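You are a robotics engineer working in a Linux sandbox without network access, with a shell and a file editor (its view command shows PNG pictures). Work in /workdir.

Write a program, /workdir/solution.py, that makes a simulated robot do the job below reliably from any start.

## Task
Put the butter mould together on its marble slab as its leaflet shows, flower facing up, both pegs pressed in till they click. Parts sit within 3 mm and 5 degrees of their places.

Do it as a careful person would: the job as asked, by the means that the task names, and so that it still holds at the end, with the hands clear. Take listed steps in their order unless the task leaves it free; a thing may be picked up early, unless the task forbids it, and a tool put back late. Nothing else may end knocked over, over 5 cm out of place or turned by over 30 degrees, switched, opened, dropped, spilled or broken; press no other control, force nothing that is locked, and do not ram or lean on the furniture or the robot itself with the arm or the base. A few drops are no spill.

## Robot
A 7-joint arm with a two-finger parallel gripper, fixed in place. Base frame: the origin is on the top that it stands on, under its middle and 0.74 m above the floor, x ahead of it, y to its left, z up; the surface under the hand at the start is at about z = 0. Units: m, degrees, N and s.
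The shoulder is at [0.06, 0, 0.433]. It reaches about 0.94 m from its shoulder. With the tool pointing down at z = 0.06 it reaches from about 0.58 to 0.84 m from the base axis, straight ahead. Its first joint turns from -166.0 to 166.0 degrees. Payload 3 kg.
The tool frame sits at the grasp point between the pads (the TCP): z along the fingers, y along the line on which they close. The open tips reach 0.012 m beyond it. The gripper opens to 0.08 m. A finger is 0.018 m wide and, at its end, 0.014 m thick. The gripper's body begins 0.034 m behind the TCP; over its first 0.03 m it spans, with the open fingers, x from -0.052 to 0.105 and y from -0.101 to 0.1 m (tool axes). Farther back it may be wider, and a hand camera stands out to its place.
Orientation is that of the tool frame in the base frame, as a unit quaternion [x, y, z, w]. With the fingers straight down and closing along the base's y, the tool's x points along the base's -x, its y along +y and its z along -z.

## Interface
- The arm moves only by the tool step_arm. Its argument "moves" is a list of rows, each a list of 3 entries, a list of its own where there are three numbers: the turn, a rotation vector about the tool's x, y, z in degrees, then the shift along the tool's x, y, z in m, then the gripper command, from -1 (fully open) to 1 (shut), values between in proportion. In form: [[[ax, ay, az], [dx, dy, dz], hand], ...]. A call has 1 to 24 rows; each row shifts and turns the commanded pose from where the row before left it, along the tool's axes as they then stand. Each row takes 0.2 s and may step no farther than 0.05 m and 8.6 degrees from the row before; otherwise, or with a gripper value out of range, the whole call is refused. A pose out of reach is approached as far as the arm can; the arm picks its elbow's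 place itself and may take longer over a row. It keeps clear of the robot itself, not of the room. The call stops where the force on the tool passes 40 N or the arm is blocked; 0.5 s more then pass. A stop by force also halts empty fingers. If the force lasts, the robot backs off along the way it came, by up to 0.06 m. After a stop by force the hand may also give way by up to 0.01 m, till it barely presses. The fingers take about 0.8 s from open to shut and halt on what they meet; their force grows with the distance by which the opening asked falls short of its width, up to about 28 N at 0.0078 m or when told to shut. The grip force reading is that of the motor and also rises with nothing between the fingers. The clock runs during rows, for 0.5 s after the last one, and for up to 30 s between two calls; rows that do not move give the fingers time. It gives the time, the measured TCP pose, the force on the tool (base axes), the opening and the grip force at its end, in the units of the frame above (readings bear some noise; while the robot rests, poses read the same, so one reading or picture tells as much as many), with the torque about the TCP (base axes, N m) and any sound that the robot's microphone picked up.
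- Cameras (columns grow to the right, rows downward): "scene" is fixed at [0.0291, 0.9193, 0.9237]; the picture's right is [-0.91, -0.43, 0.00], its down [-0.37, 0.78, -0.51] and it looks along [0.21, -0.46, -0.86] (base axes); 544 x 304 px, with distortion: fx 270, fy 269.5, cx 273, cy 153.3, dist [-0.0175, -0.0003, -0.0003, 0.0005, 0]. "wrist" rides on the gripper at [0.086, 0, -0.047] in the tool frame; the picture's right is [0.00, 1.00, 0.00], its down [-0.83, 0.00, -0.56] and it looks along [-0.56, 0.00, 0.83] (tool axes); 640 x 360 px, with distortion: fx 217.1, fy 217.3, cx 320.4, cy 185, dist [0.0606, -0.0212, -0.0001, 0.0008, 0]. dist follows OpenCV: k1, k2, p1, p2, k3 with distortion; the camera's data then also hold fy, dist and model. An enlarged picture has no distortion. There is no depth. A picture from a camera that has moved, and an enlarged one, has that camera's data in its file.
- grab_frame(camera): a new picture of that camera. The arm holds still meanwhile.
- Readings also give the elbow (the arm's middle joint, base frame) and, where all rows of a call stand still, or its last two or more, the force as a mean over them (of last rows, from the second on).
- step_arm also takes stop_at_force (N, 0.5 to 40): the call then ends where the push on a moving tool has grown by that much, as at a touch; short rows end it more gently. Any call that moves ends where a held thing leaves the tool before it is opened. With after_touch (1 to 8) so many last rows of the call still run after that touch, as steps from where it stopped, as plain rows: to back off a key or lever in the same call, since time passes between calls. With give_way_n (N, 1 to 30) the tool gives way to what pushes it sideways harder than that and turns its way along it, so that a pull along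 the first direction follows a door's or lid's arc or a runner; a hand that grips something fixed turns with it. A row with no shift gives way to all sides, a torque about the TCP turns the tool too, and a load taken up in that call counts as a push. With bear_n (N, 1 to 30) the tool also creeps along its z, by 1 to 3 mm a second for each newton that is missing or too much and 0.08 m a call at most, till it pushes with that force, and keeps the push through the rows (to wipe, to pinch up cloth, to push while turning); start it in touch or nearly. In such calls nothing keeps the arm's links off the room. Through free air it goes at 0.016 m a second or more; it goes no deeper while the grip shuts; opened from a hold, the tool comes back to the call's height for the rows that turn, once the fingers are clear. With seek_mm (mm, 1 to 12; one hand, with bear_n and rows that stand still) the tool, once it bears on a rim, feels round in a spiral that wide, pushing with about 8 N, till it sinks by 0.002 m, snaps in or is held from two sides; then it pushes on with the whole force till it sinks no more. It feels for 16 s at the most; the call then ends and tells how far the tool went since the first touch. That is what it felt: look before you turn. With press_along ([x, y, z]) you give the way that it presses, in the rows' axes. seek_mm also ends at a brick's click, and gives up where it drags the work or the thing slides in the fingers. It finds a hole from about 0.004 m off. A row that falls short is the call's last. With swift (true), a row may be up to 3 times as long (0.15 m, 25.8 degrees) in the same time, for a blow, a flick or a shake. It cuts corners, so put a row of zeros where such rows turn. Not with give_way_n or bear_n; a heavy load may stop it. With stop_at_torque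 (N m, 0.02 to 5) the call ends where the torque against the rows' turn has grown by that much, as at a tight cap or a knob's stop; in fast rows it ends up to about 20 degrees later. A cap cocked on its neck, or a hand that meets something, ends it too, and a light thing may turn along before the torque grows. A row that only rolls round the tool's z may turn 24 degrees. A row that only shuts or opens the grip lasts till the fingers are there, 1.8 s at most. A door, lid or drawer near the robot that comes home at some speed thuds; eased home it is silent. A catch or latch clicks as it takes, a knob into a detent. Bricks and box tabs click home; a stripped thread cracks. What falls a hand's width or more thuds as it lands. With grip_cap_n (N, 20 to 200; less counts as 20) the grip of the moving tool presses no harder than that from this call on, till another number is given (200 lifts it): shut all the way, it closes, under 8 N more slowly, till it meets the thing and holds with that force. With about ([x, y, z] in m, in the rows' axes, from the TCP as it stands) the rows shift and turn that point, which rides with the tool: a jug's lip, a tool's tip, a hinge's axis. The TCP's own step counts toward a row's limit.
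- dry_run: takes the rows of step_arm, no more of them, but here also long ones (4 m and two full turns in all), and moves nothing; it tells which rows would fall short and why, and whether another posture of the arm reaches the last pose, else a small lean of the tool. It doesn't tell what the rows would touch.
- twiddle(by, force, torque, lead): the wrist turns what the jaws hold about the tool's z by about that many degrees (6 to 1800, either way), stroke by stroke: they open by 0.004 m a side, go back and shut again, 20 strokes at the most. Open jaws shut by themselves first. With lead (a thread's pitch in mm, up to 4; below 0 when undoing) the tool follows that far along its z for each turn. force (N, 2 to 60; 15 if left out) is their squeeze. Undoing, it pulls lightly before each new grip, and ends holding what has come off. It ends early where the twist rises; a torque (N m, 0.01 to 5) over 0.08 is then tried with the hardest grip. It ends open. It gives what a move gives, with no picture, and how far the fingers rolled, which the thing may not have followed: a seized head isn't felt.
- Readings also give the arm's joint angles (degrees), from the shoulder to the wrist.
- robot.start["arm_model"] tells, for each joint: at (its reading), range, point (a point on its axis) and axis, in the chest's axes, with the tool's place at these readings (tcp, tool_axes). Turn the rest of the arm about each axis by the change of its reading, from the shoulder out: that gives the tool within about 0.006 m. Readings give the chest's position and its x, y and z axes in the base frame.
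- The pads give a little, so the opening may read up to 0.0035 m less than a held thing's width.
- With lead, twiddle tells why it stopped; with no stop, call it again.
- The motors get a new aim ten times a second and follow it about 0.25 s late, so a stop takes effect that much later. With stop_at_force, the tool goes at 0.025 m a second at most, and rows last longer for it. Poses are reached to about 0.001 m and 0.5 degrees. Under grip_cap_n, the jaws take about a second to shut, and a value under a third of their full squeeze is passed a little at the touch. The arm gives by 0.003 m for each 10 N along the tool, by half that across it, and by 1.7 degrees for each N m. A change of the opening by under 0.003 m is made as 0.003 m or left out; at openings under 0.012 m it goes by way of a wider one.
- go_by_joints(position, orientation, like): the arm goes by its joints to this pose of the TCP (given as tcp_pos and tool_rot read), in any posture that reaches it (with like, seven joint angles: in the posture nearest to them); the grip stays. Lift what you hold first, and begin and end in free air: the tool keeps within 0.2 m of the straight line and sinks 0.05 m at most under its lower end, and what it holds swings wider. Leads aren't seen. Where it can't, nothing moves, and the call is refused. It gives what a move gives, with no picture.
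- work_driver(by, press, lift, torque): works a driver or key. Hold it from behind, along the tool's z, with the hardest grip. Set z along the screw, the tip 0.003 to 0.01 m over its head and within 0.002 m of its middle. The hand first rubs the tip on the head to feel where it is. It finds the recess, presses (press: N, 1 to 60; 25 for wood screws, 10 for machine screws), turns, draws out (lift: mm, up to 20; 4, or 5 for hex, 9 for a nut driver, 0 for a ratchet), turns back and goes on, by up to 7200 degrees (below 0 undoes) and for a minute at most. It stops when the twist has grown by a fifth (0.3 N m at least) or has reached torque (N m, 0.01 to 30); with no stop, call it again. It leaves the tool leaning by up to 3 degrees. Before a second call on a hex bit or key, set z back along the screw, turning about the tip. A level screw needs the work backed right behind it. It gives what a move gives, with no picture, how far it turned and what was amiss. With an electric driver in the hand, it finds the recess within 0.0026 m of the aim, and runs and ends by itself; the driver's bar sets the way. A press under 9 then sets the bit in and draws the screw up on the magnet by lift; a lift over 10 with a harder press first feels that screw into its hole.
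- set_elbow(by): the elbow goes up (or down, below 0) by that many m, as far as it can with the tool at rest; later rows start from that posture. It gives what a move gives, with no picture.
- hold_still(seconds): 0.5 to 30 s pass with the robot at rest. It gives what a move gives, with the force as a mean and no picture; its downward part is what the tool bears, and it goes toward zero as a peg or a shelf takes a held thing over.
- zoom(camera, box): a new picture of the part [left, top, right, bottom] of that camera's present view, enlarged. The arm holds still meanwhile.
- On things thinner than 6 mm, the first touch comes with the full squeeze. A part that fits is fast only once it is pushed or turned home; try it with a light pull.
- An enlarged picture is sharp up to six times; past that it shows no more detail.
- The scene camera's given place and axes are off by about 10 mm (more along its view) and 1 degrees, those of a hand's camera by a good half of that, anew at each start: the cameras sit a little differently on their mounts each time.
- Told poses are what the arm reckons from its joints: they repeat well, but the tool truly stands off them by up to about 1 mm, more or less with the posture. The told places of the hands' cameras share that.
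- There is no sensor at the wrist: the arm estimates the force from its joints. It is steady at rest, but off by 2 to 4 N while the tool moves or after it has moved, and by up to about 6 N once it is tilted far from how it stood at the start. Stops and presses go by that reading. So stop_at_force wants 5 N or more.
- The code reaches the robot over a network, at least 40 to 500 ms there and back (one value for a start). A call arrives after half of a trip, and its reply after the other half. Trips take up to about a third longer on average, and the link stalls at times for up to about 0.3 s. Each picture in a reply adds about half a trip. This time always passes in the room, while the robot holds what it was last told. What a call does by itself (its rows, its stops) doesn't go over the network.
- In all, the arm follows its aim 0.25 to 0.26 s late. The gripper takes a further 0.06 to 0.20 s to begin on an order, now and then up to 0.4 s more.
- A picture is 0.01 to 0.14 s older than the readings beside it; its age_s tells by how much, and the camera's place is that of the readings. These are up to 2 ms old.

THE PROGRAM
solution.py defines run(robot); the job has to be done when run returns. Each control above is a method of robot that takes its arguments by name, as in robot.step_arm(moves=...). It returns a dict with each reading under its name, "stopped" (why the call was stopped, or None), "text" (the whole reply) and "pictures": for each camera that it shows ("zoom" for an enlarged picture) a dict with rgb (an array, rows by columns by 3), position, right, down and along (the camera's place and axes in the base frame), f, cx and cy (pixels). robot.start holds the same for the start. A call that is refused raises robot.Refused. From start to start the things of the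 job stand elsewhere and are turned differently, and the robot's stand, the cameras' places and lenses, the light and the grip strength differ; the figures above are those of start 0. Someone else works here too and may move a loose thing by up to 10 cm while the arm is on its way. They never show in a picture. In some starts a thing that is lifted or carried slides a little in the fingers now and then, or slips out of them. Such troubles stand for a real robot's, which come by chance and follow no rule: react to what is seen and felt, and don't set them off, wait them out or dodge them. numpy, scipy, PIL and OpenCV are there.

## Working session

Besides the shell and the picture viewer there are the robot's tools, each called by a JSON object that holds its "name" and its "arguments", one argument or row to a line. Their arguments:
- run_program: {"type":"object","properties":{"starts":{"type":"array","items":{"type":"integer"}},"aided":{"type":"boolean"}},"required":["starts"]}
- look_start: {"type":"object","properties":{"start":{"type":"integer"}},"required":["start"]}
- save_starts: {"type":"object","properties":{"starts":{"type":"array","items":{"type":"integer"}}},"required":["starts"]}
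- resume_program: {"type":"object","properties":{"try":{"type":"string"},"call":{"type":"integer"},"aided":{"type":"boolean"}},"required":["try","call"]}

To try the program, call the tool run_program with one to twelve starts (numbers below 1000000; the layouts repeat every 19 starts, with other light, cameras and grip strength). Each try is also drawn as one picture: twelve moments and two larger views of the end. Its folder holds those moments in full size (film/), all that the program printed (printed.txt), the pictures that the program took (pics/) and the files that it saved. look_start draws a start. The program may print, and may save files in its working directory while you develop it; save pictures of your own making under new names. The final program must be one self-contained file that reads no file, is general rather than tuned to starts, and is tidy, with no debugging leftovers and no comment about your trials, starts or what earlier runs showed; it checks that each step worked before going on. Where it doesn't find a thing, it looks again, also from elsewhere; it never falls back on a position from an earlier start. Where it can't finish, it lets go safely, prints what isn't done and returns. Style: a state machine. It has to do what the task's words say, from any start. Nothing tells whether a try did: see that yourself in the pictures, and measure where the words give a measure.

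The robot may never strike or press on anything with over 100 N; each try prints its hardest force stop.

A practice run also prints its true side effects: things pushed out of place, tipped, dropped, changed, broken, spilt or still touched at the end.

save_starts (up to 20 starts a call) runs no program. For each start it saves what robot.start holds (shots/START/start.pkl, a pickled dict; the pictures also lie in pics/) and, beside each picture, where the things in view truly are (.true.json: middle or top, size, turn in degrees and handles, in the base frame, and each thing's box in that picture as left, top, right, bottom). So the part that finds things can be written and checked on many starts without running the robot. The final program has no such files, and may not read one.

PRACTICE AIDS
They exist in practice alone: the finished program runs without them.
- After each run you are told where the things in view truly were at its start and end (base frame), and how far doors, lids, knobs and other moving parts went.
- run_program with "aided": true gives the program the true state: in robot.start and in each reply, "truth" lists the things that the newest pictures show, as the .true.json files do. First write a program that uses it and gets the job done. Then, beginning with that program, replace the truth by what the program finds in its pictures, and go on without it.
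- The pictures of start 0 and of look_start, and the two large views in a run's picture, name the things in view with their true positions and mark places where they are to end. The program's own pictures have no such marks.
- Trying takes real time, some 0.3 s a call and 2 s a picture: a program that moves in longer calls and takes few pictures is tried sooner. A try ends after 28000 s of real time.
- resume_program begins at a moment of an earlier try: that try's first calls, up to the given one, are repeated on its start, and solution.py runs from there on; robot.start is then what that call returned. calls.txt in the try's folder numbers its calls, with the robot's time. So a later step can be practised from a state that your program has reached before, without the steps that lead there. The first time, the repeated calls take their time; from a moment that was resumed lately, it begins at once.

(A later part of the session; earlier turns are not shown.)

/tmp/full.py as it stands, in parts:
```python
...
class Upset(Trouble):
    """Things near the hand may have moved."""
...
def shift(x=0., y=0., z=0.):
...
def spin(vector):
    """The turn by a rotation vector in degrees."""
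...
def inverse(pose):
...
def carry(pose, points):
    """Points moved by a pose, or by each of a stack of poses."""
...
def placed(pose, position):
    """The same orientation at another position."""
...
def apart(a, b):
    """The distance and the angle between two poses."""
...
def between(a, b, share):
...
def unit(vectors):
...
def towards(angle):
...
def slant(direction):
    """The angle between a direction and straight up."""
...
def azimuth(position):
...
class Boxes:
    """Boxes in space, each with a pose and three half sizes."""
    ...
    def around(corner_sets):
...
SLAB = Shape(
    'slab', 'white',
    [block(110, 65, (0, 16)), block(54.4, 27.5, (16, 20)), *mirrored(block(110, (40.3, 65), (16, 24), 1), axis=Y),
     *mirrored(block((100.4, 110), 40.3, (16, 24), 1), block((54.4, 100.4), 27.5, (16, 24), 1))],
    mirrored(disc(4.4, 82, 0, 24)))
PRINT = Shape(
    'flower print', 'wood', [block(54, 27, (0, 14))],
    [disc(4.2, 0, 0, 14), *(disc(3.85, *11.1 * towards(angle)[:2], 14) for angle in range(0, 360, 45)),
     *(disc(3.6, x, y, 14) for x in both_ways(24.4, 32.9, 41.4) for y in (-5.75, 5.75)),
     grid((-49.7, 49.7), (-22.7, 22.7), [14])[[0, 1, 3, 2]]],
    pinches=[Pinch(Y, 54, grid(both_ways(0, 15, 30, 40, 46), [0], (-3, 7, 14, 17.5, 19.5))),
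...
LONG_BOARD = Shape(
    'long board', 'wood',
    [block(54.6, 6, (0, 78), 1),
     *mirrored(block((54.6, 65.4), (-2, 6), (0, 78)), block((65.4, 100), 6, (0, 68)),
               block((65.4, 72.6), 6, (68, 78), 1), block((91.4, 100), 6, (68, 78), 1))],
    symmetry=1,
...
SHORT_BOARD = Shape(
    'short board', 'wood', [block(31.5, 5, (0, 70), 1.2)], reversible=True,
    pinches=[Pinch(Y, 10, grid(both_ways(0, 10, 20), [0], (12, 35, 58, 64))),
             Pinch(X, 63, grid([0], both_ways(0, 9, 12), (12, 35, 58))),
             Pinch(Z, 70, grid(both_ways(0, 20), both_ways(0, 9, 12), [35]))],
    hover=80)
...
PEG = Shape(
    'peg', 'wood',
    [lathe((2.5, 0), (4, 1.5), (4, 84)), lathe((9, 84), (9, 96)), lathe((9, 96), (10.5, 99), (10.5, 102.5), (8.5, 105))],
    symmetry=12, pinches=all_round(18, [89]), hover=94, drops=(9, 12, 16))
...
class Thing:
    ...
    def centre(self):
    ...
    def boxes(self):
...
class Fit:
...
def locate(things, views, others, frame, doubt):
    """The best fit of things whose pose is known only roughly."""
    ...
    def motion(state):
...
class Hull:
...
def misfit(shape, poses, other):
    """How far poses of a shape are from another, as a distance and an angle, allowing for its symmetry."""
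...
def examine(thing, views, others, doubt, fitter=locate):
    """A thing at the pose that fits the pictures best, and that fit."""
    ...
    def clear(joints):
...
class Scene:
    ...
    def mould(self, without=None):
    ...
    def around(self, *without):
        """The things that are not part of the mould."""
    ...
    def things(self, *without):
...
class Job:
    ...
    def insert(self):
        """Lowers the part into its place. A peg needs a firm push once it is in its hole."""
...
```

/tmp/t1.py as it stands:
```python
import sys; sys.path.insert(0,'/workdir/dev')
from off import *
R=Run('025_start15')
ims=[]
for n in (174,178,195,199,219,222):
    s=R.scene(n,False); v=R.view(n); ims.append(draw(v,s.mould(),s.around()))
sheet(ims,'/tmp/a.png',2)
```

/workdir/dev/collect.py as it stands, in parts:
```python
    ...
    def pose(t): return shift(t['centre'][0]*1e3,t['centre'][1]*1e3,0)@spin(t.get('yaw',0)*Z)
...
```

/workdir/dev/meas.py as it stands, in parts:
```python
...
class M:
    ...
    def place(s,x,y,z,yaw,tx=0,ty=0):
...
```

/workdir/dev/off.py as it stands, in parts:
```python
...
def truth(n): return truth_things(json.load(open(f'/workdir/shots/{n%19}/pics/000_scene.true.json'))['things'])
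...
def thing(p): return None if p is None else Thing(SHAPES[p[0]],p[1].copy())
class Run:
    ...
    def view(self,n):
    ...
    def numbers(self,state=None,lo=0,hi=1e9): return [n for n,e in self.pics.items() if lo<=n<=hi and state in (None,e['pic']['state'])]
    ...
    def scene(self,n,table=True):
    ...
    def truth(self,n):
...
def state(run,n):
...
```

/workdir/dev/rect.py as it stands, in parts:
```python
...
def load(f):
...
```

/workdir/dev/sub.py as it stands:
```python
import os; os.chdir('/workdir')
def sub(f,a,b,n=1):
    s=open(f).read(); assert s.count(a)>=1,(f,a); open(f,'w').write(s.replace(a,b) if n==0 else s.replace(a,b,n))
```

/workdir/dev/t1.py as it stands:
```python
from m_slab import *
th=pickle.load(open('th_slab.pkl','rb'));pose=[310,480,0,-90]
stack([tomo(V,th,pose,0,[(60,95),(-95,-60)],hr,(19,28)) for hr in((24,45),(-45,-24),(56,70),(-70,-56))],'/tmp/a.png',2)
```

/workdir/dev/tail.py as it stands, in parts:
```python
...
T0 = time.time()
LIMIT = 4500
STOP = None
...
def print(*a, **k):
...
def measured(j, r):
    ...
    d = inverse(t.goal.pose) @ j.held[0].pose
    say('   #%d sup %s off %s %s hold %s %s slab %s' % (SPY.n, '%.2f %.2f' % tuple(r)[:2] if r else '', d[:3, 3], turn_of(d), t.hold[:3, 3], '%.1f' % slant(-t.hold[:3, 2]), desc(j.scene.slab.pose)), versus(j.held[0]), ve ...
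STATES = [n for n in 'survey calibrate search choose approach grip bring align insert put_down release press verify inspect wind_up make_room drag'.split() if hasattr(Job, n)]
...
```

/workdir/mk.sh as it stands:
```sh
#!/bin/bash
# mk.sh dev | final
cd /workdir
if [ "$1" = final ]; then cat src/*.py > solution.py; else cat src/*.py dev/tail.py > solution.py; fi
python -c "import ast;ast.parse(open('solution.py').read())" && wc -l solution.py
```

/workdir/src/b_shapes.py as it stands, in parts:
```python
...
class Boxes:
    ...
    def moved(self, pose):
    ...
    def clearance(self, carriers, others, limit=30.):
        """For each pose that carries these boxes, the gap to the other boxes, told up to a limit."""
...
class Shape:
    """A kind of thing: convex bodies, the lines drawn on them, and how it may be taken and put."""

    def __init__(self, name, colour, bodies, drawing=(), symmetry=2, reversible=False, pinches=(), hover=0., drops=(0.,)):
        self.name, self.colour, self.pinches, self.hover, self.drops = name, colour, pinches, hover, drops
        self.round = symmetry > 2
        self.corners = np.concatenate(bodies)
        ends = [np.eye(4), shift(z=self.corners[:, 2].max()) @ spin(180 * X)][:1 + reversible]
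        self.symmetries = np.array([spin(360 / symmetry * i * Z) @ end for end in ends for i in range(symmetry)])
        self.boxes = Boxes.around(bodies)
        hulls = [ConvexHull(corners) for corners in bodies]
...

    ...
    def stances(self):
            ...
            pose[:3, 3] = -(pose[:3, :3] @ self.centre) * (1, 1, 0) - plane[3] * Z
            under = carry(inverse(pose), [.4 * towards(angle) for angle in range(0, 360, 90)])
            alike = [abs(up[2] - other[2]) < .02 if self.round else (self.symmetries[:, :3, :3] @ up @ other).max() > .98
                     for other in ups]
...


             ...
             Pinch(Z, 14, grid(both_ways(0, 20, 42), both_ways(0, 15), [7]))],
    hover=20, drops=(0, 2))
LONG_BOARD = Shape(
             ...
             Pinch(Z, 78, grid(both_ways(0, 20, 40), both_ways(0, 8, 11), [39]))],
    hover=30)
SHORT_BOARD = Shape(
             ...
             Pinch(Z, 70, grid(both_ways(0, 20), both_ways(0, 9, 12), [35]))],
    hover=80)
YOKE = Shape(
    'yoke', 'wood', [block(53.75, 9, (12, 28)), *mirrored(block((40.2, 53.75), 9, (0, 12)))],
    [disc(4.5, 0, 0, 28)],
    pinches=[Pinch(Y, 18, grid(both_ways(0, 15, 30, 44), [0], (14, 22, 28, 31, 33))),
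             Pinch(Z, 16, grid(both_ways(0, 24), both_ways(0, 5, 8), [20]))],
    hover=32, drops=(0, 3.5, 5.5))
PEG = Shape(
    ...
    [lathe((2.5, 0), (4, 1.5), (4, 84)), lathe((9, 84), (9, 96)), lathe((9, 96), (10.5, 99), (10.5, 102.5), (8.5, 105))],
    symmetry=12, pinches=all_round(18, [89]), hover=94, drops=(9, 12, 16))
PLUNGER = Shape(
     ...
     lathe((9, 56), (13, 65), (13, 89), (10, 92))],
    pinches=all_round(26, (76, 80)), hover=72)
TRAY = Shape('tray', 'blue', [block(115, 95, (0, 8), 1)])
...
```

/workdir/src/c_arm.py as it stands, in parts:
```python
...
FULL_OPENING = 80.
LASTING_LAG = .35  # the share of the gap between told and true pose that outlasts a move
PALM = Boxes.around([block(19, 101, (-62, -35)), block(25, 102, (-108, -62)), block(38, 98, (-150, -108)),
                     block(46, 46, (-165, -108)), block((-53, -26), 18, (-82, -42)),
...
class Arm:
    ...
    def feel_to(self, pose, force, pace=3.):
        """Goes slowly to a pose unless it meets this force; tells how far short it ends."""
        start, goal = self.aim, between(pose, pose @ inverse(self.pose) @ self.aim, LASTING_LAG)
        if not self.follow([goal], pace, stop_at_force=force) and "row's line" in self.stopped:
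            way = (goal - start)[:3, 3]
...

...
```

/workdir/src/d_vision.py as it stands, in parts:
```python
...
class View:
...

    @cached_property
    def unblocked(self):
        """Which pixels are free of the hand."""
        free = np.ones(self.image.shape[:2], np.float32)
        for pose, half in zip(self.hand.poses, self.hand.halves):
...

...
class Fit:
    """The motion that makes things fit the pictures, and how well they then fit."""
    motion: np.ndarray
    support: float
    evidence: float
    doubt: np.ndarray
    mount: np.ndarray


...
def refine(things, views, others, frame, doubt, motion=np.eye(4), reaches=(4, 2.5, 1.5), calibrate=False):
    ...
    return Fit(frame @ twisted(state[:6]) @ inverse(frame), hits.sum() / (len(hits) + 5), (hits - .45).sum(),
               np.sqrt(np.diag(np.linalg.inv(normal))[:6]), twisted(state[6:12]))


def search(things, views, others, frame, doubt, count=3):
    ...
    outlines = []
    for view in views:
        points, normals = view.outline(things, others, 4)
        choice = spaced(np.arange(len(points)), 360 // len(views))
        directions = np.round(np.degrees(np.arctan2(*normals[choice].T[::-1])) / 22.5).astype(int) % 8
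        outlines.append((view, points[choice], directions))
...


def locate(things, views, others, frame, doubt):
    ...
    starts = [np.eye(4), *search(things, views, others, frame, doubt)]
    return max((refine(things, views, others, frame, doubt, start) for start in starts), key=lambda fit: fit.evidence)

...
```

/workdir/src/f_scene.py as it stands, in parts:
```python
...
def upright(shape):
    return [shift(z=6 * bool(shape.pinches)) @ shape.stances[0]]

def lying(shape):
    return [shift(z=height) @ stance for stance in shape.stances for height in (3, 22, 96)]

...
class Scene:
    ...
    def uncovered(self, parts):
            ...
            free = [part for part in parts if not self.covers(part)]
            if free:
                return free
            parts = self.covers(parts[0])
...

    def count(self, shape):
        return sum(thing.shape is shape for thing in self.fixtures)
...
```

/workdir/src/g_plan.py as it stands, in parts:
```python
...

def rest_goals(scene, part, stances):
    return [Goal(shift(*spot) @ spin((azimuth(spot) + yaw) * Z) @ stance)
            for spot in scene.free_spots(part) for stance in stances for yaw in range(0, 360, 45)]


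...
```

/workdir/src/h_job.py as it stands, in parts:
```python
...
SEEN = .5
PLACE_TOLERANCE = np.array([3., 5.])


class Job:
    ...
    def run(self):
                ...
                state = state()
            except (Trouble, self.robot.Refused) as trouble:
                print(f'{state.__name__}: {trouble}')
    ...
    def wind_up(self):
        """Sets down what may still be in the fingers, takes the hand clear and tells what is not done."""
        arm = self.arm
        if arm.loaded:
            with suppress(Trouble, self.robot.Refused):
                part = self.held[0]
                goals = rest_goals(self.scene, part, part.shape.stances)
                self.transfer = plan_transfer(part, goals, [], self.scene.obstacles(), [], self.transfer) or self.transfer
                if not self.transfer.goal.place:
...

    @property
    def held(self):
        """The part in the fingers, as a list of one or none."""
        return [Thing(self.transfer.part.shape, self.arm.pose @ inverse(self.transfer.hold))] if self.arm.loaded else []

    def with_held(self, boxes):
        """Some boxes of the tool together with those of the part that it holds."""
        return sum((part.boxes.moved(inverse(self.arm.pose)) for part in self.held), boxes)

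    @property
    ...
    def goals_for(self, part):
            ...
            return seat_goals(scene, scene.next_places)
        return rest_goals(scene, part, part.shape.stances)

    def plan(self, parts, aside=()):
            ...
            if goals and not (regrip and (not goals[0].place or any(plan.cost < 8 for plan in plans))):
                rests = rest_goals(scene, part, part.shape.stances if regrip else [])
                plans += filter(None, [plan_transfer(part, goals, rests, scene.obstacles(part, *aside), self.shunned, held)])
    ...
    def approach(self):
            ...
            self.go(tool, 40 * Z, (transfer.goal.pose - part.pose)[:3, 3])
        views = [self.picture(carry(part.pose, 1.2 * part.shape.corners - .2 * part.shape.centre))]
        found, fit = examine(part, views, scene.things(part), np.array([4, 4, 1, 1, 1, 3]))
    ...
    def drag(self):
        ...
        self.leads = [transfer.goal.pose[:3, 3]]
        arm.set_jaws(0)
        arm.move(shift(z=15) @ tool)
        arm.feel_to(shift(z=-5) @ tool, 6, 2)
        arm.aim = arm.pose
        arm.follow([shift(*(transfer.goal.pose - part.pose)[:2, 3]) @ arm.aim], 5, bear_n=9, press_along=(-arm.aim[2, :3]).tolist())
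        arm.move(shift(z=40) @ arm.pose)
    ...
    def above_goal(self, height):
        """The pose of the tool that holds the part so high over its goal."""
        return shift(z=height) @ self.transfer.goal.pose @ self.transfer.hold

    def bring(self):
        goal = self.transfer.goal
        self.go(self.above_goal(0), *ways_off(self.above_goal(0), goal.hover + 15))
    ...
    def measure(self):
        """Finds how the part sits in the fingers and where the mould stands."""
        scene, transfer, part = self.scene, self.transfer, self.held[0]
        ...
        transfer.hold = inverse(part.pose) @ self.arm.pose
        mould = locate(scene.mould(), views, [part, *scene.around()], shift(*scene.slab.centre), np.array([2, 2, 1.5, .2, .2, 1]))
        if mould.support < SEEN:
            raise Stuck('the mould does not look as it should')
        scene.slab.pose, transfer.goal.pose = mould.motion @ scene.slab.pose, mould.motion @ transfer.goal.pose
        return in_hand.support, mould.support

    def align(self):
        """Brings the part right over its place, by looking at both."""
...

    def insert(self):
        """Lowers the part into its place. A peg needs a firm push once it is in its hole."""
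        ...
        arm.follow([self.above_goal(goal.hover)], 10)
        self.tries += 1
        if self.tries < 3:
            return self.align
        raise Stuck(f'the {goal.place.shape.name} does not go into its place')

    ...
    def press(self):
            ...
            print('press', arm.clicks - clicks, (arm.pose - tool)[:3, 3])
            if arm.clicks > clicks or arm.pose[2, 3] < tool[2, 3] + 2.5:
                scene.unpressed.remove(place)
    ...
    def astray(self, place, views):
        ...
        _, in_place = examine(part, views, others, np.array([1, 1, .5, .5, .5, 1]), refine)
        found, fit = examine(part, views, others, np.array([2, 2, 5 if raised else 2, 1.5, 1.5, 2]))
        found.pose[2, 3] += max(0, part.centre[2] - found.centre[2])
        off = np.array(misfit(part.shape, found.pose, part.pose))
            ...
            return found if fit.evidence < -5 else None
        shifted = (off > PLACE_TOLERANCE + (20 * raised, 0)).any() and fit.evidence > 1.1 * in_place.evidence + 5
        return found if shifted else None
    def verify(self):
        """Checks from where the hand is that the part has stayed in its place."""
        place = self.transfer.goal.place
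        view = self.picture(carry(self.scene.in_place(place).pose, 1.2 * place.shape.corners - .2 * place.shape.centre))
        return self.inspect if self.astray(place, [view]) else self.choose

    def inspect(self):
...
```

View /tmp/a.png

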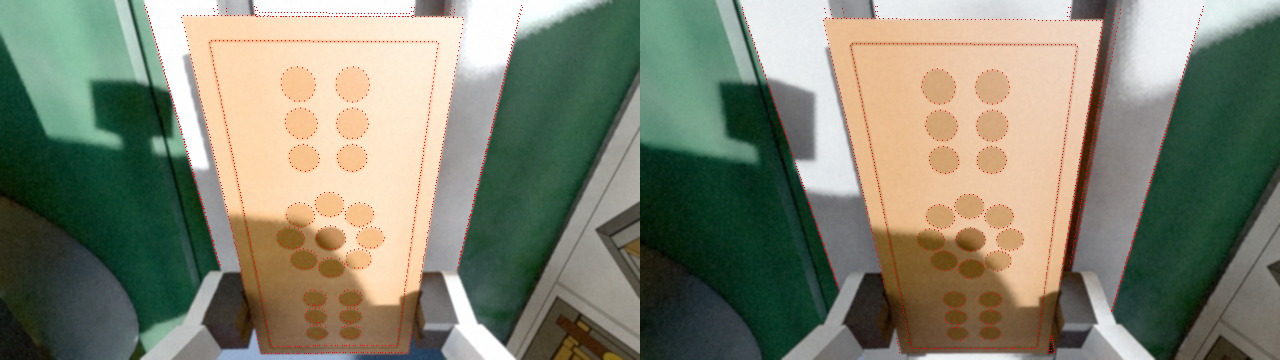

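```bash
cd /workdir && sed -i 's/(174,178,195,199,219,222)/(174,179,195,200,219,223)/' /tmp/t1.py && python /tmp/t1.py
```

```text
(no output)
```

View /tmp/a.png

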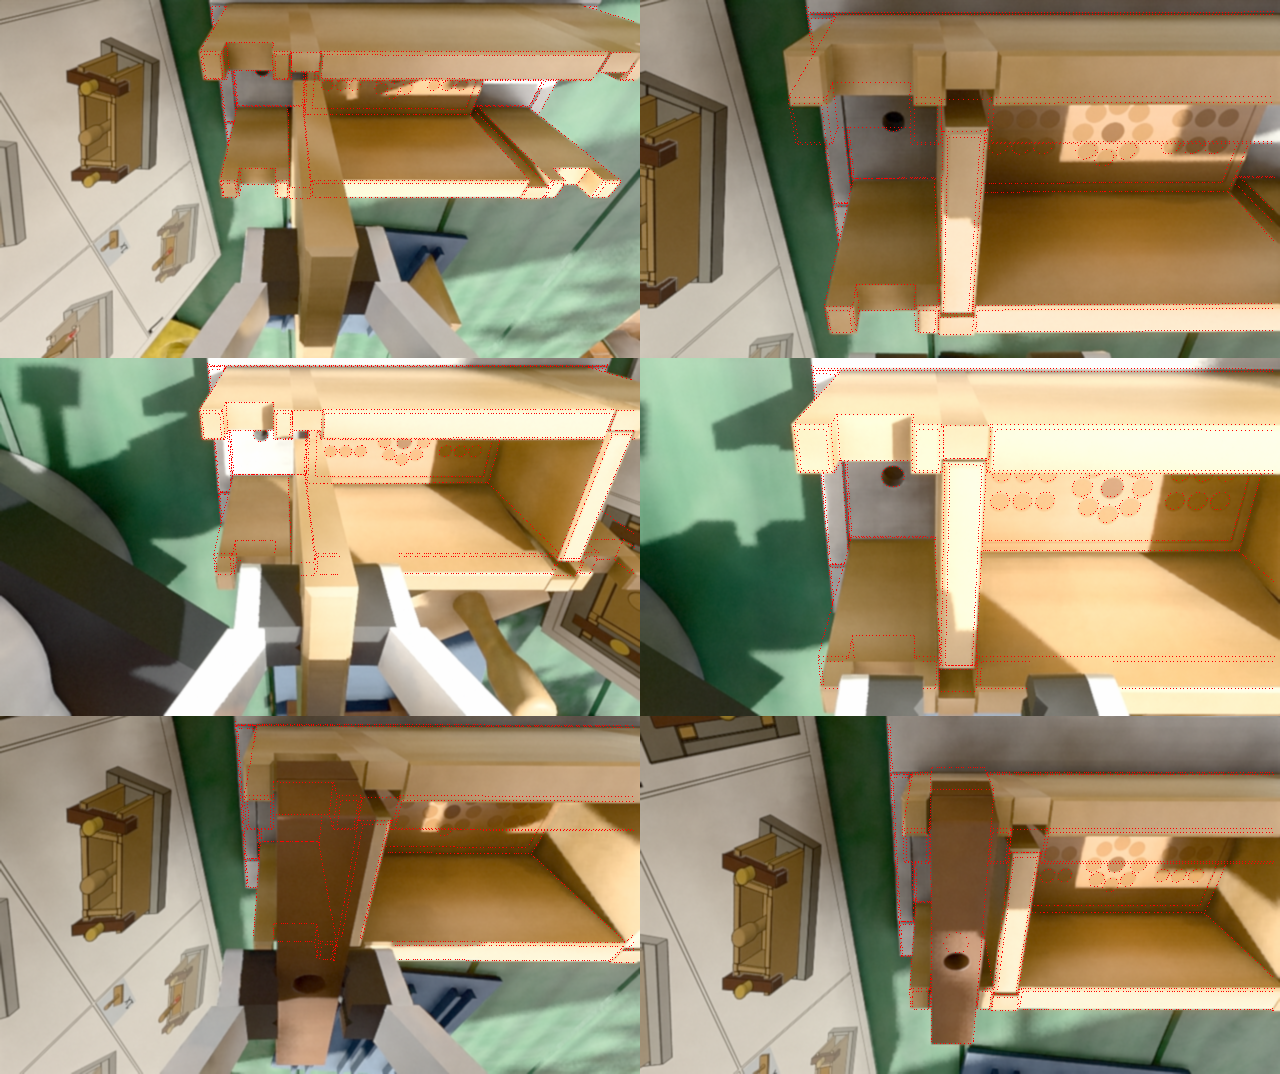

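```bash
cd /workdir && cat > /tmp/t2.py <<'E'
import sys; sys.path.insert(0,'/workdir/dev')
from off import *
def check(scene,place,views,raised):
    part, others = scene.in_place(place), scene.mould(place) + scene.around()
    _, in_place = examine(part, views, others, np.array([1, 1, .5, .5, .5, 1]), refine)
    out=[]
    fits=[examine(part, views, others, np.array([2, 2, 5 if raised else 2, 1.5, 1.5, 2]))]
    for lean in (-7,7):
        if place.shape in (LONG_BOARD,SHORT_BOARD):
            fits.append(examine(Thing(part.shape,part.pose@spin(lean*X)), views, others, np.array([1,1,1,1.5,1.5,1])))
    found,fit=max(fits,key=lambda p:p[1].evidence)
    found.pose[2, 3] += max(0, part.centre[2] - found.centre[2])
    return np.array(misfit(part.shape, found.pose, part.pose)),fit.support,fit.evidence,in_place.evidence
res=[]
for name in sys.argv[2:]:
    R=Run(name)
    for n in R.numbers('verify'):
        s=R.scene(n,False); v=R.view(n); T=R.truth(n)
        last=s.filled[-1]
        for p in s.filled:
            if p.shape is PEG: continue
            t0=time.time(); off,sup,ev,ev0=check(s,p,[v],False)
            tr=[t for t in (R.pics[n]['reply'].get('truth') or []) ] 
            res.append((name,n,p.shape.name,p is last,off,sup,ev,ev0,time.time()-t0))
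    R.cache.clear()
pickle.dump(res,open(sys.argv[1],'wb'))
E
time python /tmp/t2.py /tmp/r1.pkl $(cd runs; ls -d 025_*) 024_start0 024_start2 024_start3 024_start4 024_start8 024_start11 024_start16
python - <<'E'
import pickle,numpy as np
r=pickle.load(open('/tmp/r1.pkl','rb'));print(len(r),np.mean([x[-1] for x in r]))
for name,n,s,last,off,sup,ev,ev0,t in r:
    a=sup<.5 and ev<-5; b=sup>=.5 and (off[0]>2 or off[1]>1.5) and ev>1.1*ev0+5
    if a or b: print(name,n,s,'LAST' if last else '',off.round(1),'%.2f %.0f %.0f'%(sup,ev,ev0),'gone' if a else '')
E
```

```text
643 0.5280257732278637
025_start1 263 flower print  [1.6 2.2] 0.86 121 98 
025_start13 187 flower print  [1.3 1.5] 0.83 88 72 
025_start15 179 long board  [4.3 8.9] 0.95 249 -44 
025_start15 200 long board  [5.  8.2] 0.91 105 -21 
025_start15 223 long board  [4.4 7.2] 0.92 153 -21 
025_start15 247 long board  [5.5 8.1] 0.91 137 -8 
025_start20 103 flower print LAST [2.7 2.2] 0.82 182 124 
025_start20 123 flower print  [4. 1.] 0.77 78 20 
025_start20 144 flower print  [4.4 1. ] 0.70 49 4 
025_start20 363 flower print  [0.9 1.9] 0.80 123 90 
025_start5 125 short board LAST [2.1 0.7] 0.91 81 27 
025_start5 152 flower print  [1.9 1.6] 0.75 96 34 
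025_start5 173 flower print  [2.8 0.8] 0.62 23 11 
025_start9 115 flower print  [1.2 1.9] 0.68 56 40 
025_start9 136 short board LAST [1.5 2.5] 0.82 59 -5 
024_start2 142 flower print  [0.7 1.6] 0.83 178 146 
024_start4 207 short board LAST [1.9 1.7] 0.80 82 26 
024_start16 149 flower print  [0.9 1.6] 0.84 117 100 
real	5m43.164s
user	5m33.781s
sys	0m8.140s
```

```bash
cd /workdir && cat > /tmp/t3.py <<'E'
import sys; sys.path.insert(0,'/workdir/dev')
from off import *
for name in sys.argv[1:]:
    R=Run(name)
    N=[n for n in R.numbers('align') if R.pics[n]['pic']['held'] and R.pics[n]['pic']['held'][0][0]=='flower print']
    pairs=[(a,a+1) for a in N if a+1 in N and R.pics[a]['pic']['cam']=='wrist']
    if not pairs: continue
    base=R.scene(pairs[0][0],False).slab
    for halo in (0,2,4):
        slab=Thing(SLAB,base.pose.copy()); out=[]
        for a,b in pairs[:4]:
            s=R.scene(a,False); R.cache.clear(); V=[R.view(a),R.view(b)]
            part=thing(R.pics[b]['pic']['held'][0])
            f=locate([part],V,s.things(),R.pics[b]['pic']['tool'],np.array((3,1,3,.7,4,.7))); part.pose=f.motion@part.pose
            for v in V: v.hand+=Boxes(part.boxes.poses,part.boxes.halves+halo)
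            m=locate([slab],V,s.around(),placed(slab.pose,slab.centre),np.array([2,2,1.5,.2,.2,1]))
            slab.pose=m.motion@slab.pose
            T=[t for t in R.truth(b) if t.shape is SLAB]; TP=[t for t in R.truth(b) if t.shape is PRINT]
            e=slab.pose[:3,:3].T@((slab.centre-T[0].centre)) if T else np.zeros(3)
            out.append('e%5.1f d%.2f'%(e[0],m.doubt[0]))
        e0=base.pose[:3,:3].T@((base.centre-T[0].centre)) if T else np.zeros(3)
        print(name,halo,'%5.1f |'%e0[0],' | '.join(out))
E
time python /tmp/t3.py $(cd runs; ls -d 025_* 024_*)
```

```text
024_start0 0  -0.1 | e -0.1 d2.00 | e -0.3 d0.26 | e  4.3 d0.29 | e -0.5 d0.24
024_start0 2  -0.1 | e -0.1 d2.00 | e -0.5 d0.33 | e -0.5 d2.00 | e  4.2 d0.37
024_start0 4  -0.1 | e -0.1 d2.00 | e -0.1 d2.00 | e -0.1 d2.00 | e -0.1 d2.00
024_start11 0  -1.4 | e -1.6 d1.02 | e -1.1 d0.26
024_start11 2  -1.4 | e -1.4 d2.00 | e -1.4 d0.34
024_start11 4  -1.4 | e -1.4 d2.00 | e -1.4 d0.85
024_start15 0   1.3 | e  1.6 d0.04 | e  1.4 d0.05
024_start15 2   1.3 | e  1.6 d0.04 | e  1.4 d0.05
024_start15 4   1.3 | e  1.6 d0.04 | e  1.5 d0.10
024_start16 0  -0.8 | e -1.8 d0.05 | e -1.5 d0.04
024_start16 2  -0.8 | e -1.9 d0.06 | e -1.8 d0.05
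024_start16 4  -0.8 | e -0.8 d2.00 | e -0.8 d2.00
024_start18 0  -1.0 | e -1.0 d2.00 | e -1.6 d0.23
024_start18 2  -1.0 | e -1.0 d2.00 | e -1.6 d0.26
024_start18 4  -1.0 | e -1.0 d2.00 | e -1.2 d0.37
024_start2 0  -0.9 | e -0.9 d2.00 | e -1.0 d0.22
024_start2 2  -0.9 | e -0.9 d2.00 | e -1.0 d0.28
024_start2 4  -0.9 | e -0.9 d2.00 | e -0.9 d2.00
024_start3 0  -0.1 | e -0.8 d0.04 | e -0.8 d0.03
024_start3 2  -0.1 | e -0.8 d0.04 | e -0.8 d0.03
024_start3 4  -0.1 | e -0.8 d0.04 | e -0.8 d0.03
024_start4 0   0.4 | e  0.2 d0.07 | e -0.3 d0.05 | e -0.0 d0.06 | e -0.3 d0.05
024_start4 2   0.4 | e  0.3 d0.07 | e -0.2 d0.05 | e  0.3 d0.06 | e -0.3 d0.05
024_start4 4   0.4 | e  0.3 d0.07 | e  0.1 d0.06 | e  0.3 d0.06 | e  0.1 d0.06
024_start8 0  -0.7 | e  0.2 d0.06 | e -0.1 d0.03 | e  0.5 d0.03
024_start8 2  -0.7 | e  0.2 d0.06 | e -0.1 d0.03 | e  0.0 d0.03
024_start8 4  -0.7 | e  0.2 d0.06 | e -0.1 d0.03 | e  0.5 d0.03
024_start9 0   0.7 | e -0.4 d0.05 | e -0.6 d0.04
024_start9 2   0.7 | e -0.4 d0.05 | e -0.6 d0.04
024_start9 4   0.7 | e -0.4 d0.05 | e -0.9 d0.04
025_start1 0  -0.5 | e -0.3 d0.10 | e -0.4 d0.08
025_start1 2  -0.5 | e -0.3 d0.10 | e -0.4 d0.08
025_start1 4  -0.5 | e -0.3 d0.10 | e -0.4 d0.09
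025_start12 0  -0.6 | e -0.3 d0.04 | e -1.6 d0.03 | e -1.0 d0.03
025_start12 2  -0.6 | e -0.6 d2.00 | e -0.7 d1.99 | e -0.4 d0.08
025_start12 4  -0.6 | e -0.6 d2.00 | e -0.7 d2.00 | e -0.6 d2.00
025_start13 0   0.1 | e  1.1 d0.07 | e  0.8 d0.28
025_start13 2   0.1 | e  0.1 d2.00 | e -6.4 d0.38
025_start13 4   0.1 | e  0.1 d2.00 | e  0.7 d0.36
025_start15 0   1.5 | e  0.5 d0.05 | e  1.2 d0.03 | e  1.1 d0.02
025_start15 2   1.5 | e  0.6 d0.06 | e  1.2 d0.04 | e  1.1 d0.02
025_start15 4   1.5 | e  1.3 d0.19 | e  1.2 d0.04 | e  1.1 d0.02
025_start17 0   1.4 | e  1.4 d2.00 | e  3.8 d0.47 | e  3.6 d0.97 | e  4.4 d0.84
025_start17 2   1.4 | e  1.4 d2.00 | e  1.5 d1.99 | e  1.5 d1.98 | e  1.5 d1.99
025_start17 4   1.4 | e  1.4 d2.00 | e  1.5 d1.99 | e  1.5 d1.99 | e  1.5 d1.99
025_start18 0  -1.1 | e -0.8 d0.06 | e -1.2 d0.04
025_start18 2  -1.1 | e -0.8 d0.05 | e -1.2 d0.04
025_start18 4  -1.1 | e -0.8 d0.06 | e -1.2 d0.04
025_start20 0  -1.3 | e -1.3 d2.00 | e  1.6 d0.04 | e  4.4 d0.04 | e  4.4 d2.00
025_start20 2  -1.3 | e -1.3 d2.00 | e -1.3 d2.00 | e -1.3 d2.00 | e -1.3 d2.00
025_start20 4  -1.3 | e -1.3 d2.00 | e -1.3 d2.00 | e -1.3 d2.00 | e -1.3 d2.00
025_start22 0  -1.0 | e  0.1 d0.04 | e -0.3 d0.03
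025_start22 2  -1.0 | e  0.1 d0.04 | e -0.3 d0.03
025_start22 4  -1.0 | e  0.1 d0.04 | e -0.2 d0.03
025_start26 0  -1.2 | e -2.3 d0.04 | e -2.3 d0.03
025_start26 2  -1.2 | e -1.9 d0.59 | e -5.7 d0.52
025_start26 4  -1.2 | e -1.2 d2.00 | e -1.2 d2.00
025_start37 0   1.1 | e  0.8 d0.64 | e  2.1 d0.05 | e  0.9 d0.29
025_start37 2   1.1 | e  0.6 d0.41 | e  1.0 d0.30 | e -0.0 d0.33
025_start37 4   1.1 | e  0.6 d0.39 | e  1.3 d0.37 | e  1.0 d0.41
025_start5 0  -0.7 | e -0.6 d0.06 | e -0.9 d0.05
025_start5 2  -0.7 | e -0.6 d0.32 | e -0.4 d0.35
025_start5 4  -0.7 | e -0.6 d0.32 | e -0.3 d0.38
025_start9 0   0.6 | e  2.0 d0.06 | e  2.0 d0.04
025_start9 2   0.6 | e  2.0 d0.06 | e  2.0 d0.04
025_start9 4   0.6 | e  2.0 d0.06 | e  1.3 d0.19
real	4m59.011s
user	4m57.211s
sys	0m1.968s
```

```bash
cd /workdir && cat > /tmp/e1.py <<'E'
import sys; sys.path.insert(0,'/workdir/dev')
from sub import sub
# arm
sub('src/c_arm.py',"LASTING_LAG = .35  # the share of the gap between told and true pose that outlasts a move\n",
"# Of the gap between the aim and the pose reached, a share outlasts a move, and so does all beyond the arm's play.\nLASTING_SHARE, PLAY = .35, .45\n")
sub('src/c_arm.py',"""        start, goal = self.aim, between(pose, pose @ inverse(self.pose) @ self.aim, LASTING_LAG)
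""","""        lasting = max(LASTING_SHARE, 1 - PLAY / (apart(self.aim, self.pose)[0] + 1e-6))
        start, goal = self.aim, between(pose, pose @ inverse(self.pose) @ self.aim, lasting)
""")
# shapes
f='src/b_shapes.py'
sub(f,'''    """A kind of thing: convex bodies, the lines drawn on them, and how it may be taken and put."""

    def __init__(self, name, colour, bodies, drawing=(), symmetry=2, reversible=False, pinches=(), hover=0., drops=(0.,)):
        self.name, self.colour, self.pinches, self.hover, self.drops = name, colour, pinches, hover, drops
''','''    """A kind of thing: convex bodies, the lines drawn on them, and how it may be taken and put.

    Gates are the heights over its place at which a part is about to pass something closely; drops are
    the heights at which it may be let go.
    """

    def __init__(self, name, colour, bodies, drawing=(), symmetry=2, reversible=False, pinches=(), gates=(), drops=(0.,)):
        self.name, self.colour, self.pinches, self.gates, self.drops = name, colour, pinches, gates, drops
''')
for a,b in (('hover=20','gates=(12,)'),('hover=30','gates=(25, 12)'),('hover=80','gates=(76,)'),('hover=32','gates=(28,)'),('hover=94','gates=(90,)'),('hover=72','gates=(68,)')): sub(f,a,b)
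sub(f,'''    @cached_property
    def stances(self):
        """The poses in which it rests on a level top at the origin, the upright one first."""
''','''    def stances(self, tipping=0.):
        """The poses in which it rests on a level top at the origin and may be tipped so far, the upright one first."""
''')
sub(f,'''            under = carry(inverse(pose), [.4 * towards(angle) for angle in range(0, 360, 90)])
''','''            spread = max(.4, carry(pose, self.centre)[2] * math.radians(tipping))
            under = carry(inverse(pose), [spread * towards(angle) for angle in range(0, 360, 90)])
''')
# vision
f='src/d_vision.py'
sub(f,'''    """The motion that makes things fit the pictures, and how well they then fit."""
    motion: np.ndarray
    support: float
    evidence: float
''','''    """The motion that makes things fit the pictures, how well they then fit, and how unexpected the motion is."""
    motion: np.ndarray
    support: float
    evidence: float
    surprise: float
''')
sub(f,"""               np.sqrt(np.diag(np.linalg.inv(normal))[:6]), twisted(state[6:12]))""","""               (prior * state ** 2)[:6].sum(), np.sqrt(np.diag(np.linalg.inv(normal))[:6]), twisted(state[6:12]))""")
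sub(f,"""    return max((refine(things, views, others, frame, doubt, start) for start in starts), key=lambda fit: fit.evidence)""",
"""    fits = [refine(things, views, others, frame, doubt, start) for start in starts]
    return max(fits, key=lambda fit: fit.evidence - 1.5 * fit.surprise)""")
# scene
f='src/f_scene.py'
sub(f,"shape.stances[0]","shape.stances()[0]"); sub(f,"in shape.stances for","in shape.stances() for",0)
sub(f,"            if free:\n","            if free or not parts:\n")
sub(f,'''    def count(self, shape):''','''    @property
    def empty_holders(self):
        return [holder for holder in self.fixtures if holder.shape is HOLDER
                and all(np.linalg.norm((part.centre - holder.centre)[:2]) > 15 for part in self.loose)]

    def count(self, shape):''')
# plan
f='src/g_plan.py'
sub(f,'''    @property
    def hover(self):
        """How far above it the part is still clear."""
        return self.place.shape.hover - self.drop if self.place else 15.
''','''    @property
    def gates(self):
        return [gate - self.drop for gate in self.place.shape.gates]

    @property
    def hover(self):
        """How far above it the part is well clear."""
        return self.gates[0] + 5 if self.place else 15.
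''')
sub(f,'''def rest_goals(scene, part, stances):
    return [Goal(shift(*spot) @ spin((azimuth(spot) + yaw) * Z) @ stance)
            for spot in scene.free_spots(part) for stance in stances for yaw in range(0, 360, 45)]
''','''def rest_goals(scene, part):
    """Where a part may be put aside: steadily on a free spot or, for a peg, in an empty holder."""
    rests = [(shift(*spot) @ spin(azimuth(spot) * Z), stance) for spot in scene.free_spots(part) for stance in part.shape.stances(6)]
    rests += [(holder.pose, np.eye(4)) for holder in scene.empty_holders if part.shape is PEG]
    return [Goal(spot @ spin(yaw * Z) @ stance) for spot, stance in rests for yaw in range(0, 360, 45)]
''')
# job
f='src/h_job.py'
sub(f,"PLACE_TOLERANCE = np.array([3., 5.])\n","PLACE_TOLERANCE = np.array([2.5, 3.])\n# For each try at putting a part in, how far the aim is shifted along the camera's sight and across it.\nNUDGES = (0, 0), (0, 0), (1.1, 0), (-1.1, 0), (0, .9), (0, -.9)\n")
sub(f,"except (Trouble, self.robot.Refused) as trouble:","except (Trouble, self.robot.Refused, ValueError, IndexError) as trouble:")
sub(f,"""                goals = rest_goals(self.scene, part, part.shape.stances)
""","""                goals = rest_goals(self.scene, part)
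""")
sub(f,"return rest_goals(scene, part, part.shape.stances)","return rest_goals(scene, part)")
sub(f,"rests = rest_goals(scene, part, part.shape.stances if regrip else [])","rests = rest_goals(scene, part) if regrip else []")
sub(f,'''        """The pose of the tool that holds the part so high over its goal."""
        return shift(z=height) @ self.transfer.goal.pose @ self.transfer.hold
''','''        """The pose of the tool that holds the part so high over its goal."""
        tool = self.transfer.goal.pose @ self.transfer.hold
        across = unit(tool[:3, 1] * (1, 1, 0))
        return shift(*np.dot(NUDGES[self.tries], [np.cross(across, Z), across]) + height * Z) @ tool
''')
sub(f,'''        """Finds how the part sits in the fingers and where the mould stands."""''','''        """Finds how the part sits in the fingers and where the mould stands; tells the doubt about the latter."""''')
sub(f,'''        mould = locate(scene.mould(), views, [part, *scene.around()], shift(*scene.slab.centre), np.array([2, 2, 1.5, .2, .2, 1]))
''','''        for view in views:
            view.hand += Boxes(part.boxes.poses, part.boxes.halves + 3)
        mould = locate(scene.mould(), views, scene.around(), shift(*scene.slab.centre), np.array([2, 2, 1.5, .2, .2, 1]))
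''')
sub(f,"        return in_hand.support, mould.support\n","        self.supports = in_hand.support, mould.support, mould.doubt[:2].max()\n        return mould.doubt[:2].max()\n")
a=open(f).read(); i=a.index('    def align(self):'); j=a.index('    def insert(self):')
a=a[:i]+'''    def look_past(self):
        """Measures from one side, where the part in the fingers does not hide the ends of the slab."""
        arm, here = self.arm, self.arm.aim
        sides = np.array([shift(*way * unit(here[:3, 1] * (1, 1, 0))) @ here for way in (50, -50)])
        for pose, room in zip(sides, self.hand.clearance(sides, self.scene.obstacles())):
            if room > 6 and arm.reaches(pose):
                arm.move(pose, 12)
                self.measure()
                return arm.move(here, 12)

    def align(self):
        """Brings the part down to the rim of its place, gate by gate, by looking at both."""
        arm, transfer, gates = self.arm, self.transfer, self.transfer.goal.gates
        for look in range(3 + 2 * len(gates)):
            before = transfer.hold
            doubt = self.measure()
            if max(apart(before, transfer.hold)) > 7:
                self.setbacks += 1
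                return self.choose
            if doubt > .15 and not look:
                self.look_past()
            gate = self.above_goal(gates[0])
            if np.linalg.norm((gate - arm.pose)[:3, 3] * (1, 1, .3)) < .7 + .12 * look and apart(arm.pose, gate)[1] < .8:
                gates.pop(0)
                if not gates:
                    break
            arm.feel_to(self.above_goal(gates[0]), 9, 5)
        return self.insert

'''+a[j:]
open(f,'w').write(a)
sub(f,'''        self.tries += 1
        if self.tries < 3:
            return self.align
''','''        self.tries = (self.tries + 1) % len(NUDGES)
        if self.tries:
            return self.align
        self.setbacks += 1
''')
sub(f,'''        arm = self.arm
        arm.loaded = False
        arm.set_jaws(self.transfer.width + LEAVING_SPARE)
''','''        """Opens the jaws as wide as there is room for, and draws them back."""
        arm, width = self.arm, self.transfer.width
        arm.loaded = False
        way, obstacles = np.array([arm.pose @ shift(z=-back) for back in (0, 20, 40)]), self.scene.obstacles()
        openings = [opening for opening in np.minimum(width + np.array([36, 27, 18]), FULL_OPENING)
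                    if fingers(opening).clearance(way, obstacles).min() > 3]
        arm.set_jaws(max(openings, default=width + LEAVING_SPARE))
''')
sub(f,'''        arm.set_jaws(0)
        tool = fingertips_on(''','''        arm.set_jaws(0)
        if arm.opening > 3:
            arm.set_jaws(FULL_OPENING / 2)
            raise Upset('something was still between the fingers')
        tool = fingertips_on(''')
sub(f,"arm.pose[2, 3] < tool[2, 3] + 2.5:","(arm.stopped and -5 < (arm.pose - tool)[2, 3] < 2.5):")
sub(f,'''        found, fit = examine(part, views, others, np.array([2, 2, 5 if raised else 2, 1.5, 1.5, 2]))
''','''        leans = (0, -7, 7) if part.shape in (LONG_BOARD, SHORT_BOARD) else (0,)
        fits = [examine(Thing(part.shape, part.pose @ spin(lean * X)), views, others, np.array([2, 2, 2 + 3 * raised, 1.5, 1.5, 2]))
                for lean in leans]
        found, fit = max(fits, key=lambda pair: pair[1].evidence)
''')
sub(f,"1.1 * in_place.evidence + 5","1.1 * in_place.evidence + 12")
sub(f,'''        """Checks from where the hand is that the part has stayed in its place."""
        place = self.transfer.goal.place
        view = self.picture(carry(self.scene.in_place(place).pose, 1.2 * place.shape.corners - .2 * place.shape.centre))
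        return self.inspect if self.astray(place, [view]) else self.choose
''','''        """Checks from where the hand is that the part has stayed in its place, and its neighbours in theirs."""
        scene = self.scene
        view = self.picture(scene.in_place(self.transfer.goal.place).surroundings)
        in_order = all(scene.locked(place) or not self.astray(place, [view]) for place in scene.filled[::-1])
        return self.choose if in_order else self.inspect
''')
sub(f,"views = [self.picture(carry(part.pose, 1.2 * part.shape.corners - .2 * part.shape.centre))]","views = [self.picture(part.surroundings)]")
sub('src/b_shapes.py','''    @property
    def boxes(self):
        return self.shape.boxes.moved(self.pose)''','''    @property
    def boxes(self):
        return self.shape.boxes.moved(self.pose)

    @property
    def surroundings(self):
        return carry(self.pose, 1.2 * self.shape.corners - .2 * self.shape.centre)''')
sub('dev/tail.py',"'%.2f %.2f' % tuple(r)[:2] if r else ''","'%.2f %.2f d%.2f' % j.supports")
sub('dev/tail.py',"LIMIT = 4500","LIMIT = 7000")
E
python /tmp/e1.py && grep -n "stances" src/*.py dev/*.py | grep -v "def stances" | cut -c1-160; grep -h "!! press" runs/02[45]_*/log.txt | sort | uniq | head -50
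```

```text
src/e_route.py:85:def viewpoints(target, distances, joints, hand, obstacles, random):
src/e_route.py:88:    for distance in distances:
src/f_scene.py:11:    return [shift(z=6 * bool(shape.pinches)) @ shape.stances()[0]]
src/f_scene.py:15:    return [shift(z=height) @ stance for stance in shape.stances() for height in (3, 22, 96)]
src/f_scene.py:19:    poses = [spin(angle * towards(side)) @ stance for stance in shape.stances() for side in range(0, 360, 90) for angle in (15, 35)]
src/g_plan.py:158:    rests = [(shift(*spot) @ spin(azimuth(spot) * Z), stance) for spot in scene.free_spots(part) for stance in part.shape.stances(6)]
src/h_job.py:121:    def look_round(self, spot, radius, distances):
src/h_job.py:124:        return self.look_from(viewpoints(spot, distances, self.arm.joints, self.hand, self.scene.obstacles(), self.random), rim)
dev/t10.py:19:    up=lambda s:s.stances[:1]
dev/t10.py:32:        F=recognise(wanted,H,A,known,lambda s:[shift(z=6)@s.stances[0]])
dev/t11.py:3:    t0=time.time();h=holds_of(s);print(s.name,len(h.poses),len(s.stances),round(time.time()-t0,1),s.volume)
dev/t9.py:6:    g=H.guesses(SLAB,SLAB.stances[:1],4)
   !! press 0 [ -0.3  -0.3 -16.2]
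   !! press 0 [0.8 1.3 4.4]
   !! press 0 [1.3 0.2 5.4]
   !! press 1 [ 0.  -0.9  0.9]
   !! press 1 [ 0.1  0.9 -0.5]
   !! press 1 [ 0.2  0.7 -0.6]
   !! press 1 [ 0.3 -0.2 -0.1]
   !! press 1 [ 0.4 -0.   0.4]
   !! press 1 [ 0.4 -1.6 -0.2]
   !! press 1 [ 0.6  0.9 -0.2]
   !! press 1 [ 0.6 -0.1  0.4]
   !! press 1 [ 0.7  1.  -0.6]
   !! press 1 [ 0.7  1.2 -0.3]
   !! press 1 [ 0.7 -0.1  0.6]
   !! press 1 [ 0.8  1.2 -0.8]
   !! press 1 [ 0.8  1.3 -0.4]
   !! press 1 [ 0.9  0.2 -0.1]
   !! press 1 [ 1.  -0.4  0.6]
   !! press 1 [ 1.1  2.1 -0.6]
   !! press 1 [ 1.3  1.  -0.3]
   !! press 1 [ 1.3 -1.3 -0.5]
   !! press 1 [ 1.4 -1.4  0.6]
   !! press 1 [ 1.5 -0.4  0.3]
   !! press 1 [ 2.1 -1.2  0.2]
   !! press 1 [-0.5 -0.9  0.3]
   !! press 1 [-0.6  0.4 -0.3]
   !! press 1 [-1.4 -0.5 -0.2]
   !! press 1 [0.1 0.1 0.3]
   !! press 1 [0.2 0.8 0.2]
   !! press 1 [0.3 0.5 0.1]
   !! press 1 [0.3 1.1 0.4]
   !! press 1 [0.8 0.2 0.6]
   !! press 1 [1.  0.1 0.3]
   !! press 1 [1.  0.1 0.5]
   !! press 1 [1.4 0.1 0.6]
   !! press 1 [2.1 0.4 0.1]
```

```bash
cd /workdir && python - <<'E'
import sys; sys.path.insert(0,'/workdir/dev')
from sub import sub
sub('src/b_shapes.py',"    def stances(self, tipping=0.):","    @cache\n    def stances(self, tipping=0.):")
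E
./mk.sh final && python dev/lint.py; cat dev/u6.py | head -30; time python dev/u6.py 1 6 2>&1 | cut -c1-200 | tail -30; python - <<'E'
import sys; sys.path.insert(0,'/workdir/dev')
from off import *
for s in (PRINT,LONG_BOARD,SHORT_BOARD,YOKE,PEG,PLUNGER): print(s.name,[round(slant(p[:3,2])) for p in s.stances()],[round(slant(p[:3,2])) for p in s.stances(6)])
E
```

```text
2037 solution.py
undefined []
unused ['supports']
odd attrs ['equations', 'neighbors', 'simplices']
long lines [961, 1052, 1160, 1302, 2001]
from u5 import *
for n in map(int,sys.argv[1:]):
    sc=scene(n);print(n)
    while sc.empty:
        shape=sc.empty[0].shape;places=[p for p in sc.empty if p.shape is shape];t0=time.time()
        P=[plan_transfer(t,seat_goals(sc,places),[],sc.obstacles(t),[]) for t in sc.loose if t.shape is shape]
        P=[p for p in P if p]
        if not P:
            print('  ',shape.name,'NONE %.0fs'%(time.time()-t0));sc.loose.remove([t for t in sc.loose if t.shape is shape][0]);sc.filled.append(places[0]);continue
        p=min(P,key=lambda p:p.cost);sc.loose.remove(p.part);s=''
        for pose,rise in ((p.part.pose,50),(p.goal.pose,max(50,p.goal.hover+15))):
            tool=pose@p.hold;q,c=posture(tool,ways_off(tool,rise));s+=' | %.1f %s d%d'%(c,' '.join('%d'%x for x in q[0]),np.abs(q-q[0]).max())
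        if p.cost>3: print('  ',shape.name[:5],'%.1f'%p.cost,'t%.0f'%slant(-tool[:3,2]),p.hold[:3,3].round().astype(int),s,'%.0fs'%(time.time()-t0))
        sc.filled.append(p.goal.place)
        if shape is PEG:
            try:
                tool=fingertips_on(carry(sc.in_place(p.goal.place).pose,PEG.size*Z),sc.obstacles());q,c=posture(tool,[40*Z])
                if c>1.2 or slant(-tool[:3,2])>1: print('      press t%.0f %.1f'%(slant(-tool[:3,2]),c),q[0].round().astype(int))
            except NoWay: print('      press NONE')
1
   flower print NONE 0s
   yoke 4.0 t20 [-15   0  33]  | 0.8 -55 32 -4 154 -76 15 18 d20 | 0.5 38 15 11 162 36 19 10 d13 1s
   yoke 7.6 t10 [-44   0  33]  | 1.8 -17 40 -10 151 137 3 -164 d16 | 2.1 65 23 -31 160 143 10 70 d19 1s
   peg 3.9 t10 [-2  4 89]  | 0.3 -41 19 8 162 14 6 -168 d15 | 0.8 44 13 4 165 10 9 -174 d25 16s
      press t10 1.1 [ 51   9  -1 169   5  13   0]
   peg 4.8 t30 [-4  0 89]  | 0.2 -36 24 0 146 -28 37 -188 d9 | 1.0 7 13 4 166 7 29 -178 d26 11s
      press t10 2.4 [ -14   19    7  159 -145  -10 -162]
6
   yoke 3.2 t10 [ 0  0 33]  | 1.1 17 34 10 164 8 -9 18 d17 | 0.1 62 42 2 106 12 36 54 d7 0s
flower print [0, 90, 90, 180] [0, 90, 90, 180]
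long board [0, 90, 90, 90, 90, 180] [0, 90, 90, 180]
short board [0, 90, 90] [0, 90, 90]
yoke [0, 90, 90, 180] [0, 90, 90, 180]
peg [0, 86, 180] [86, 180]
plunger [0, 101, 119, 180] [0, 101, 119, 180]
real	1m9.119s
user	1m4.654s
sys	0m1.857s
```

```bash
cd /workdir && ./mk.sh dev && cp -r src bak/src_026
```

```text
2163 solution.py
```

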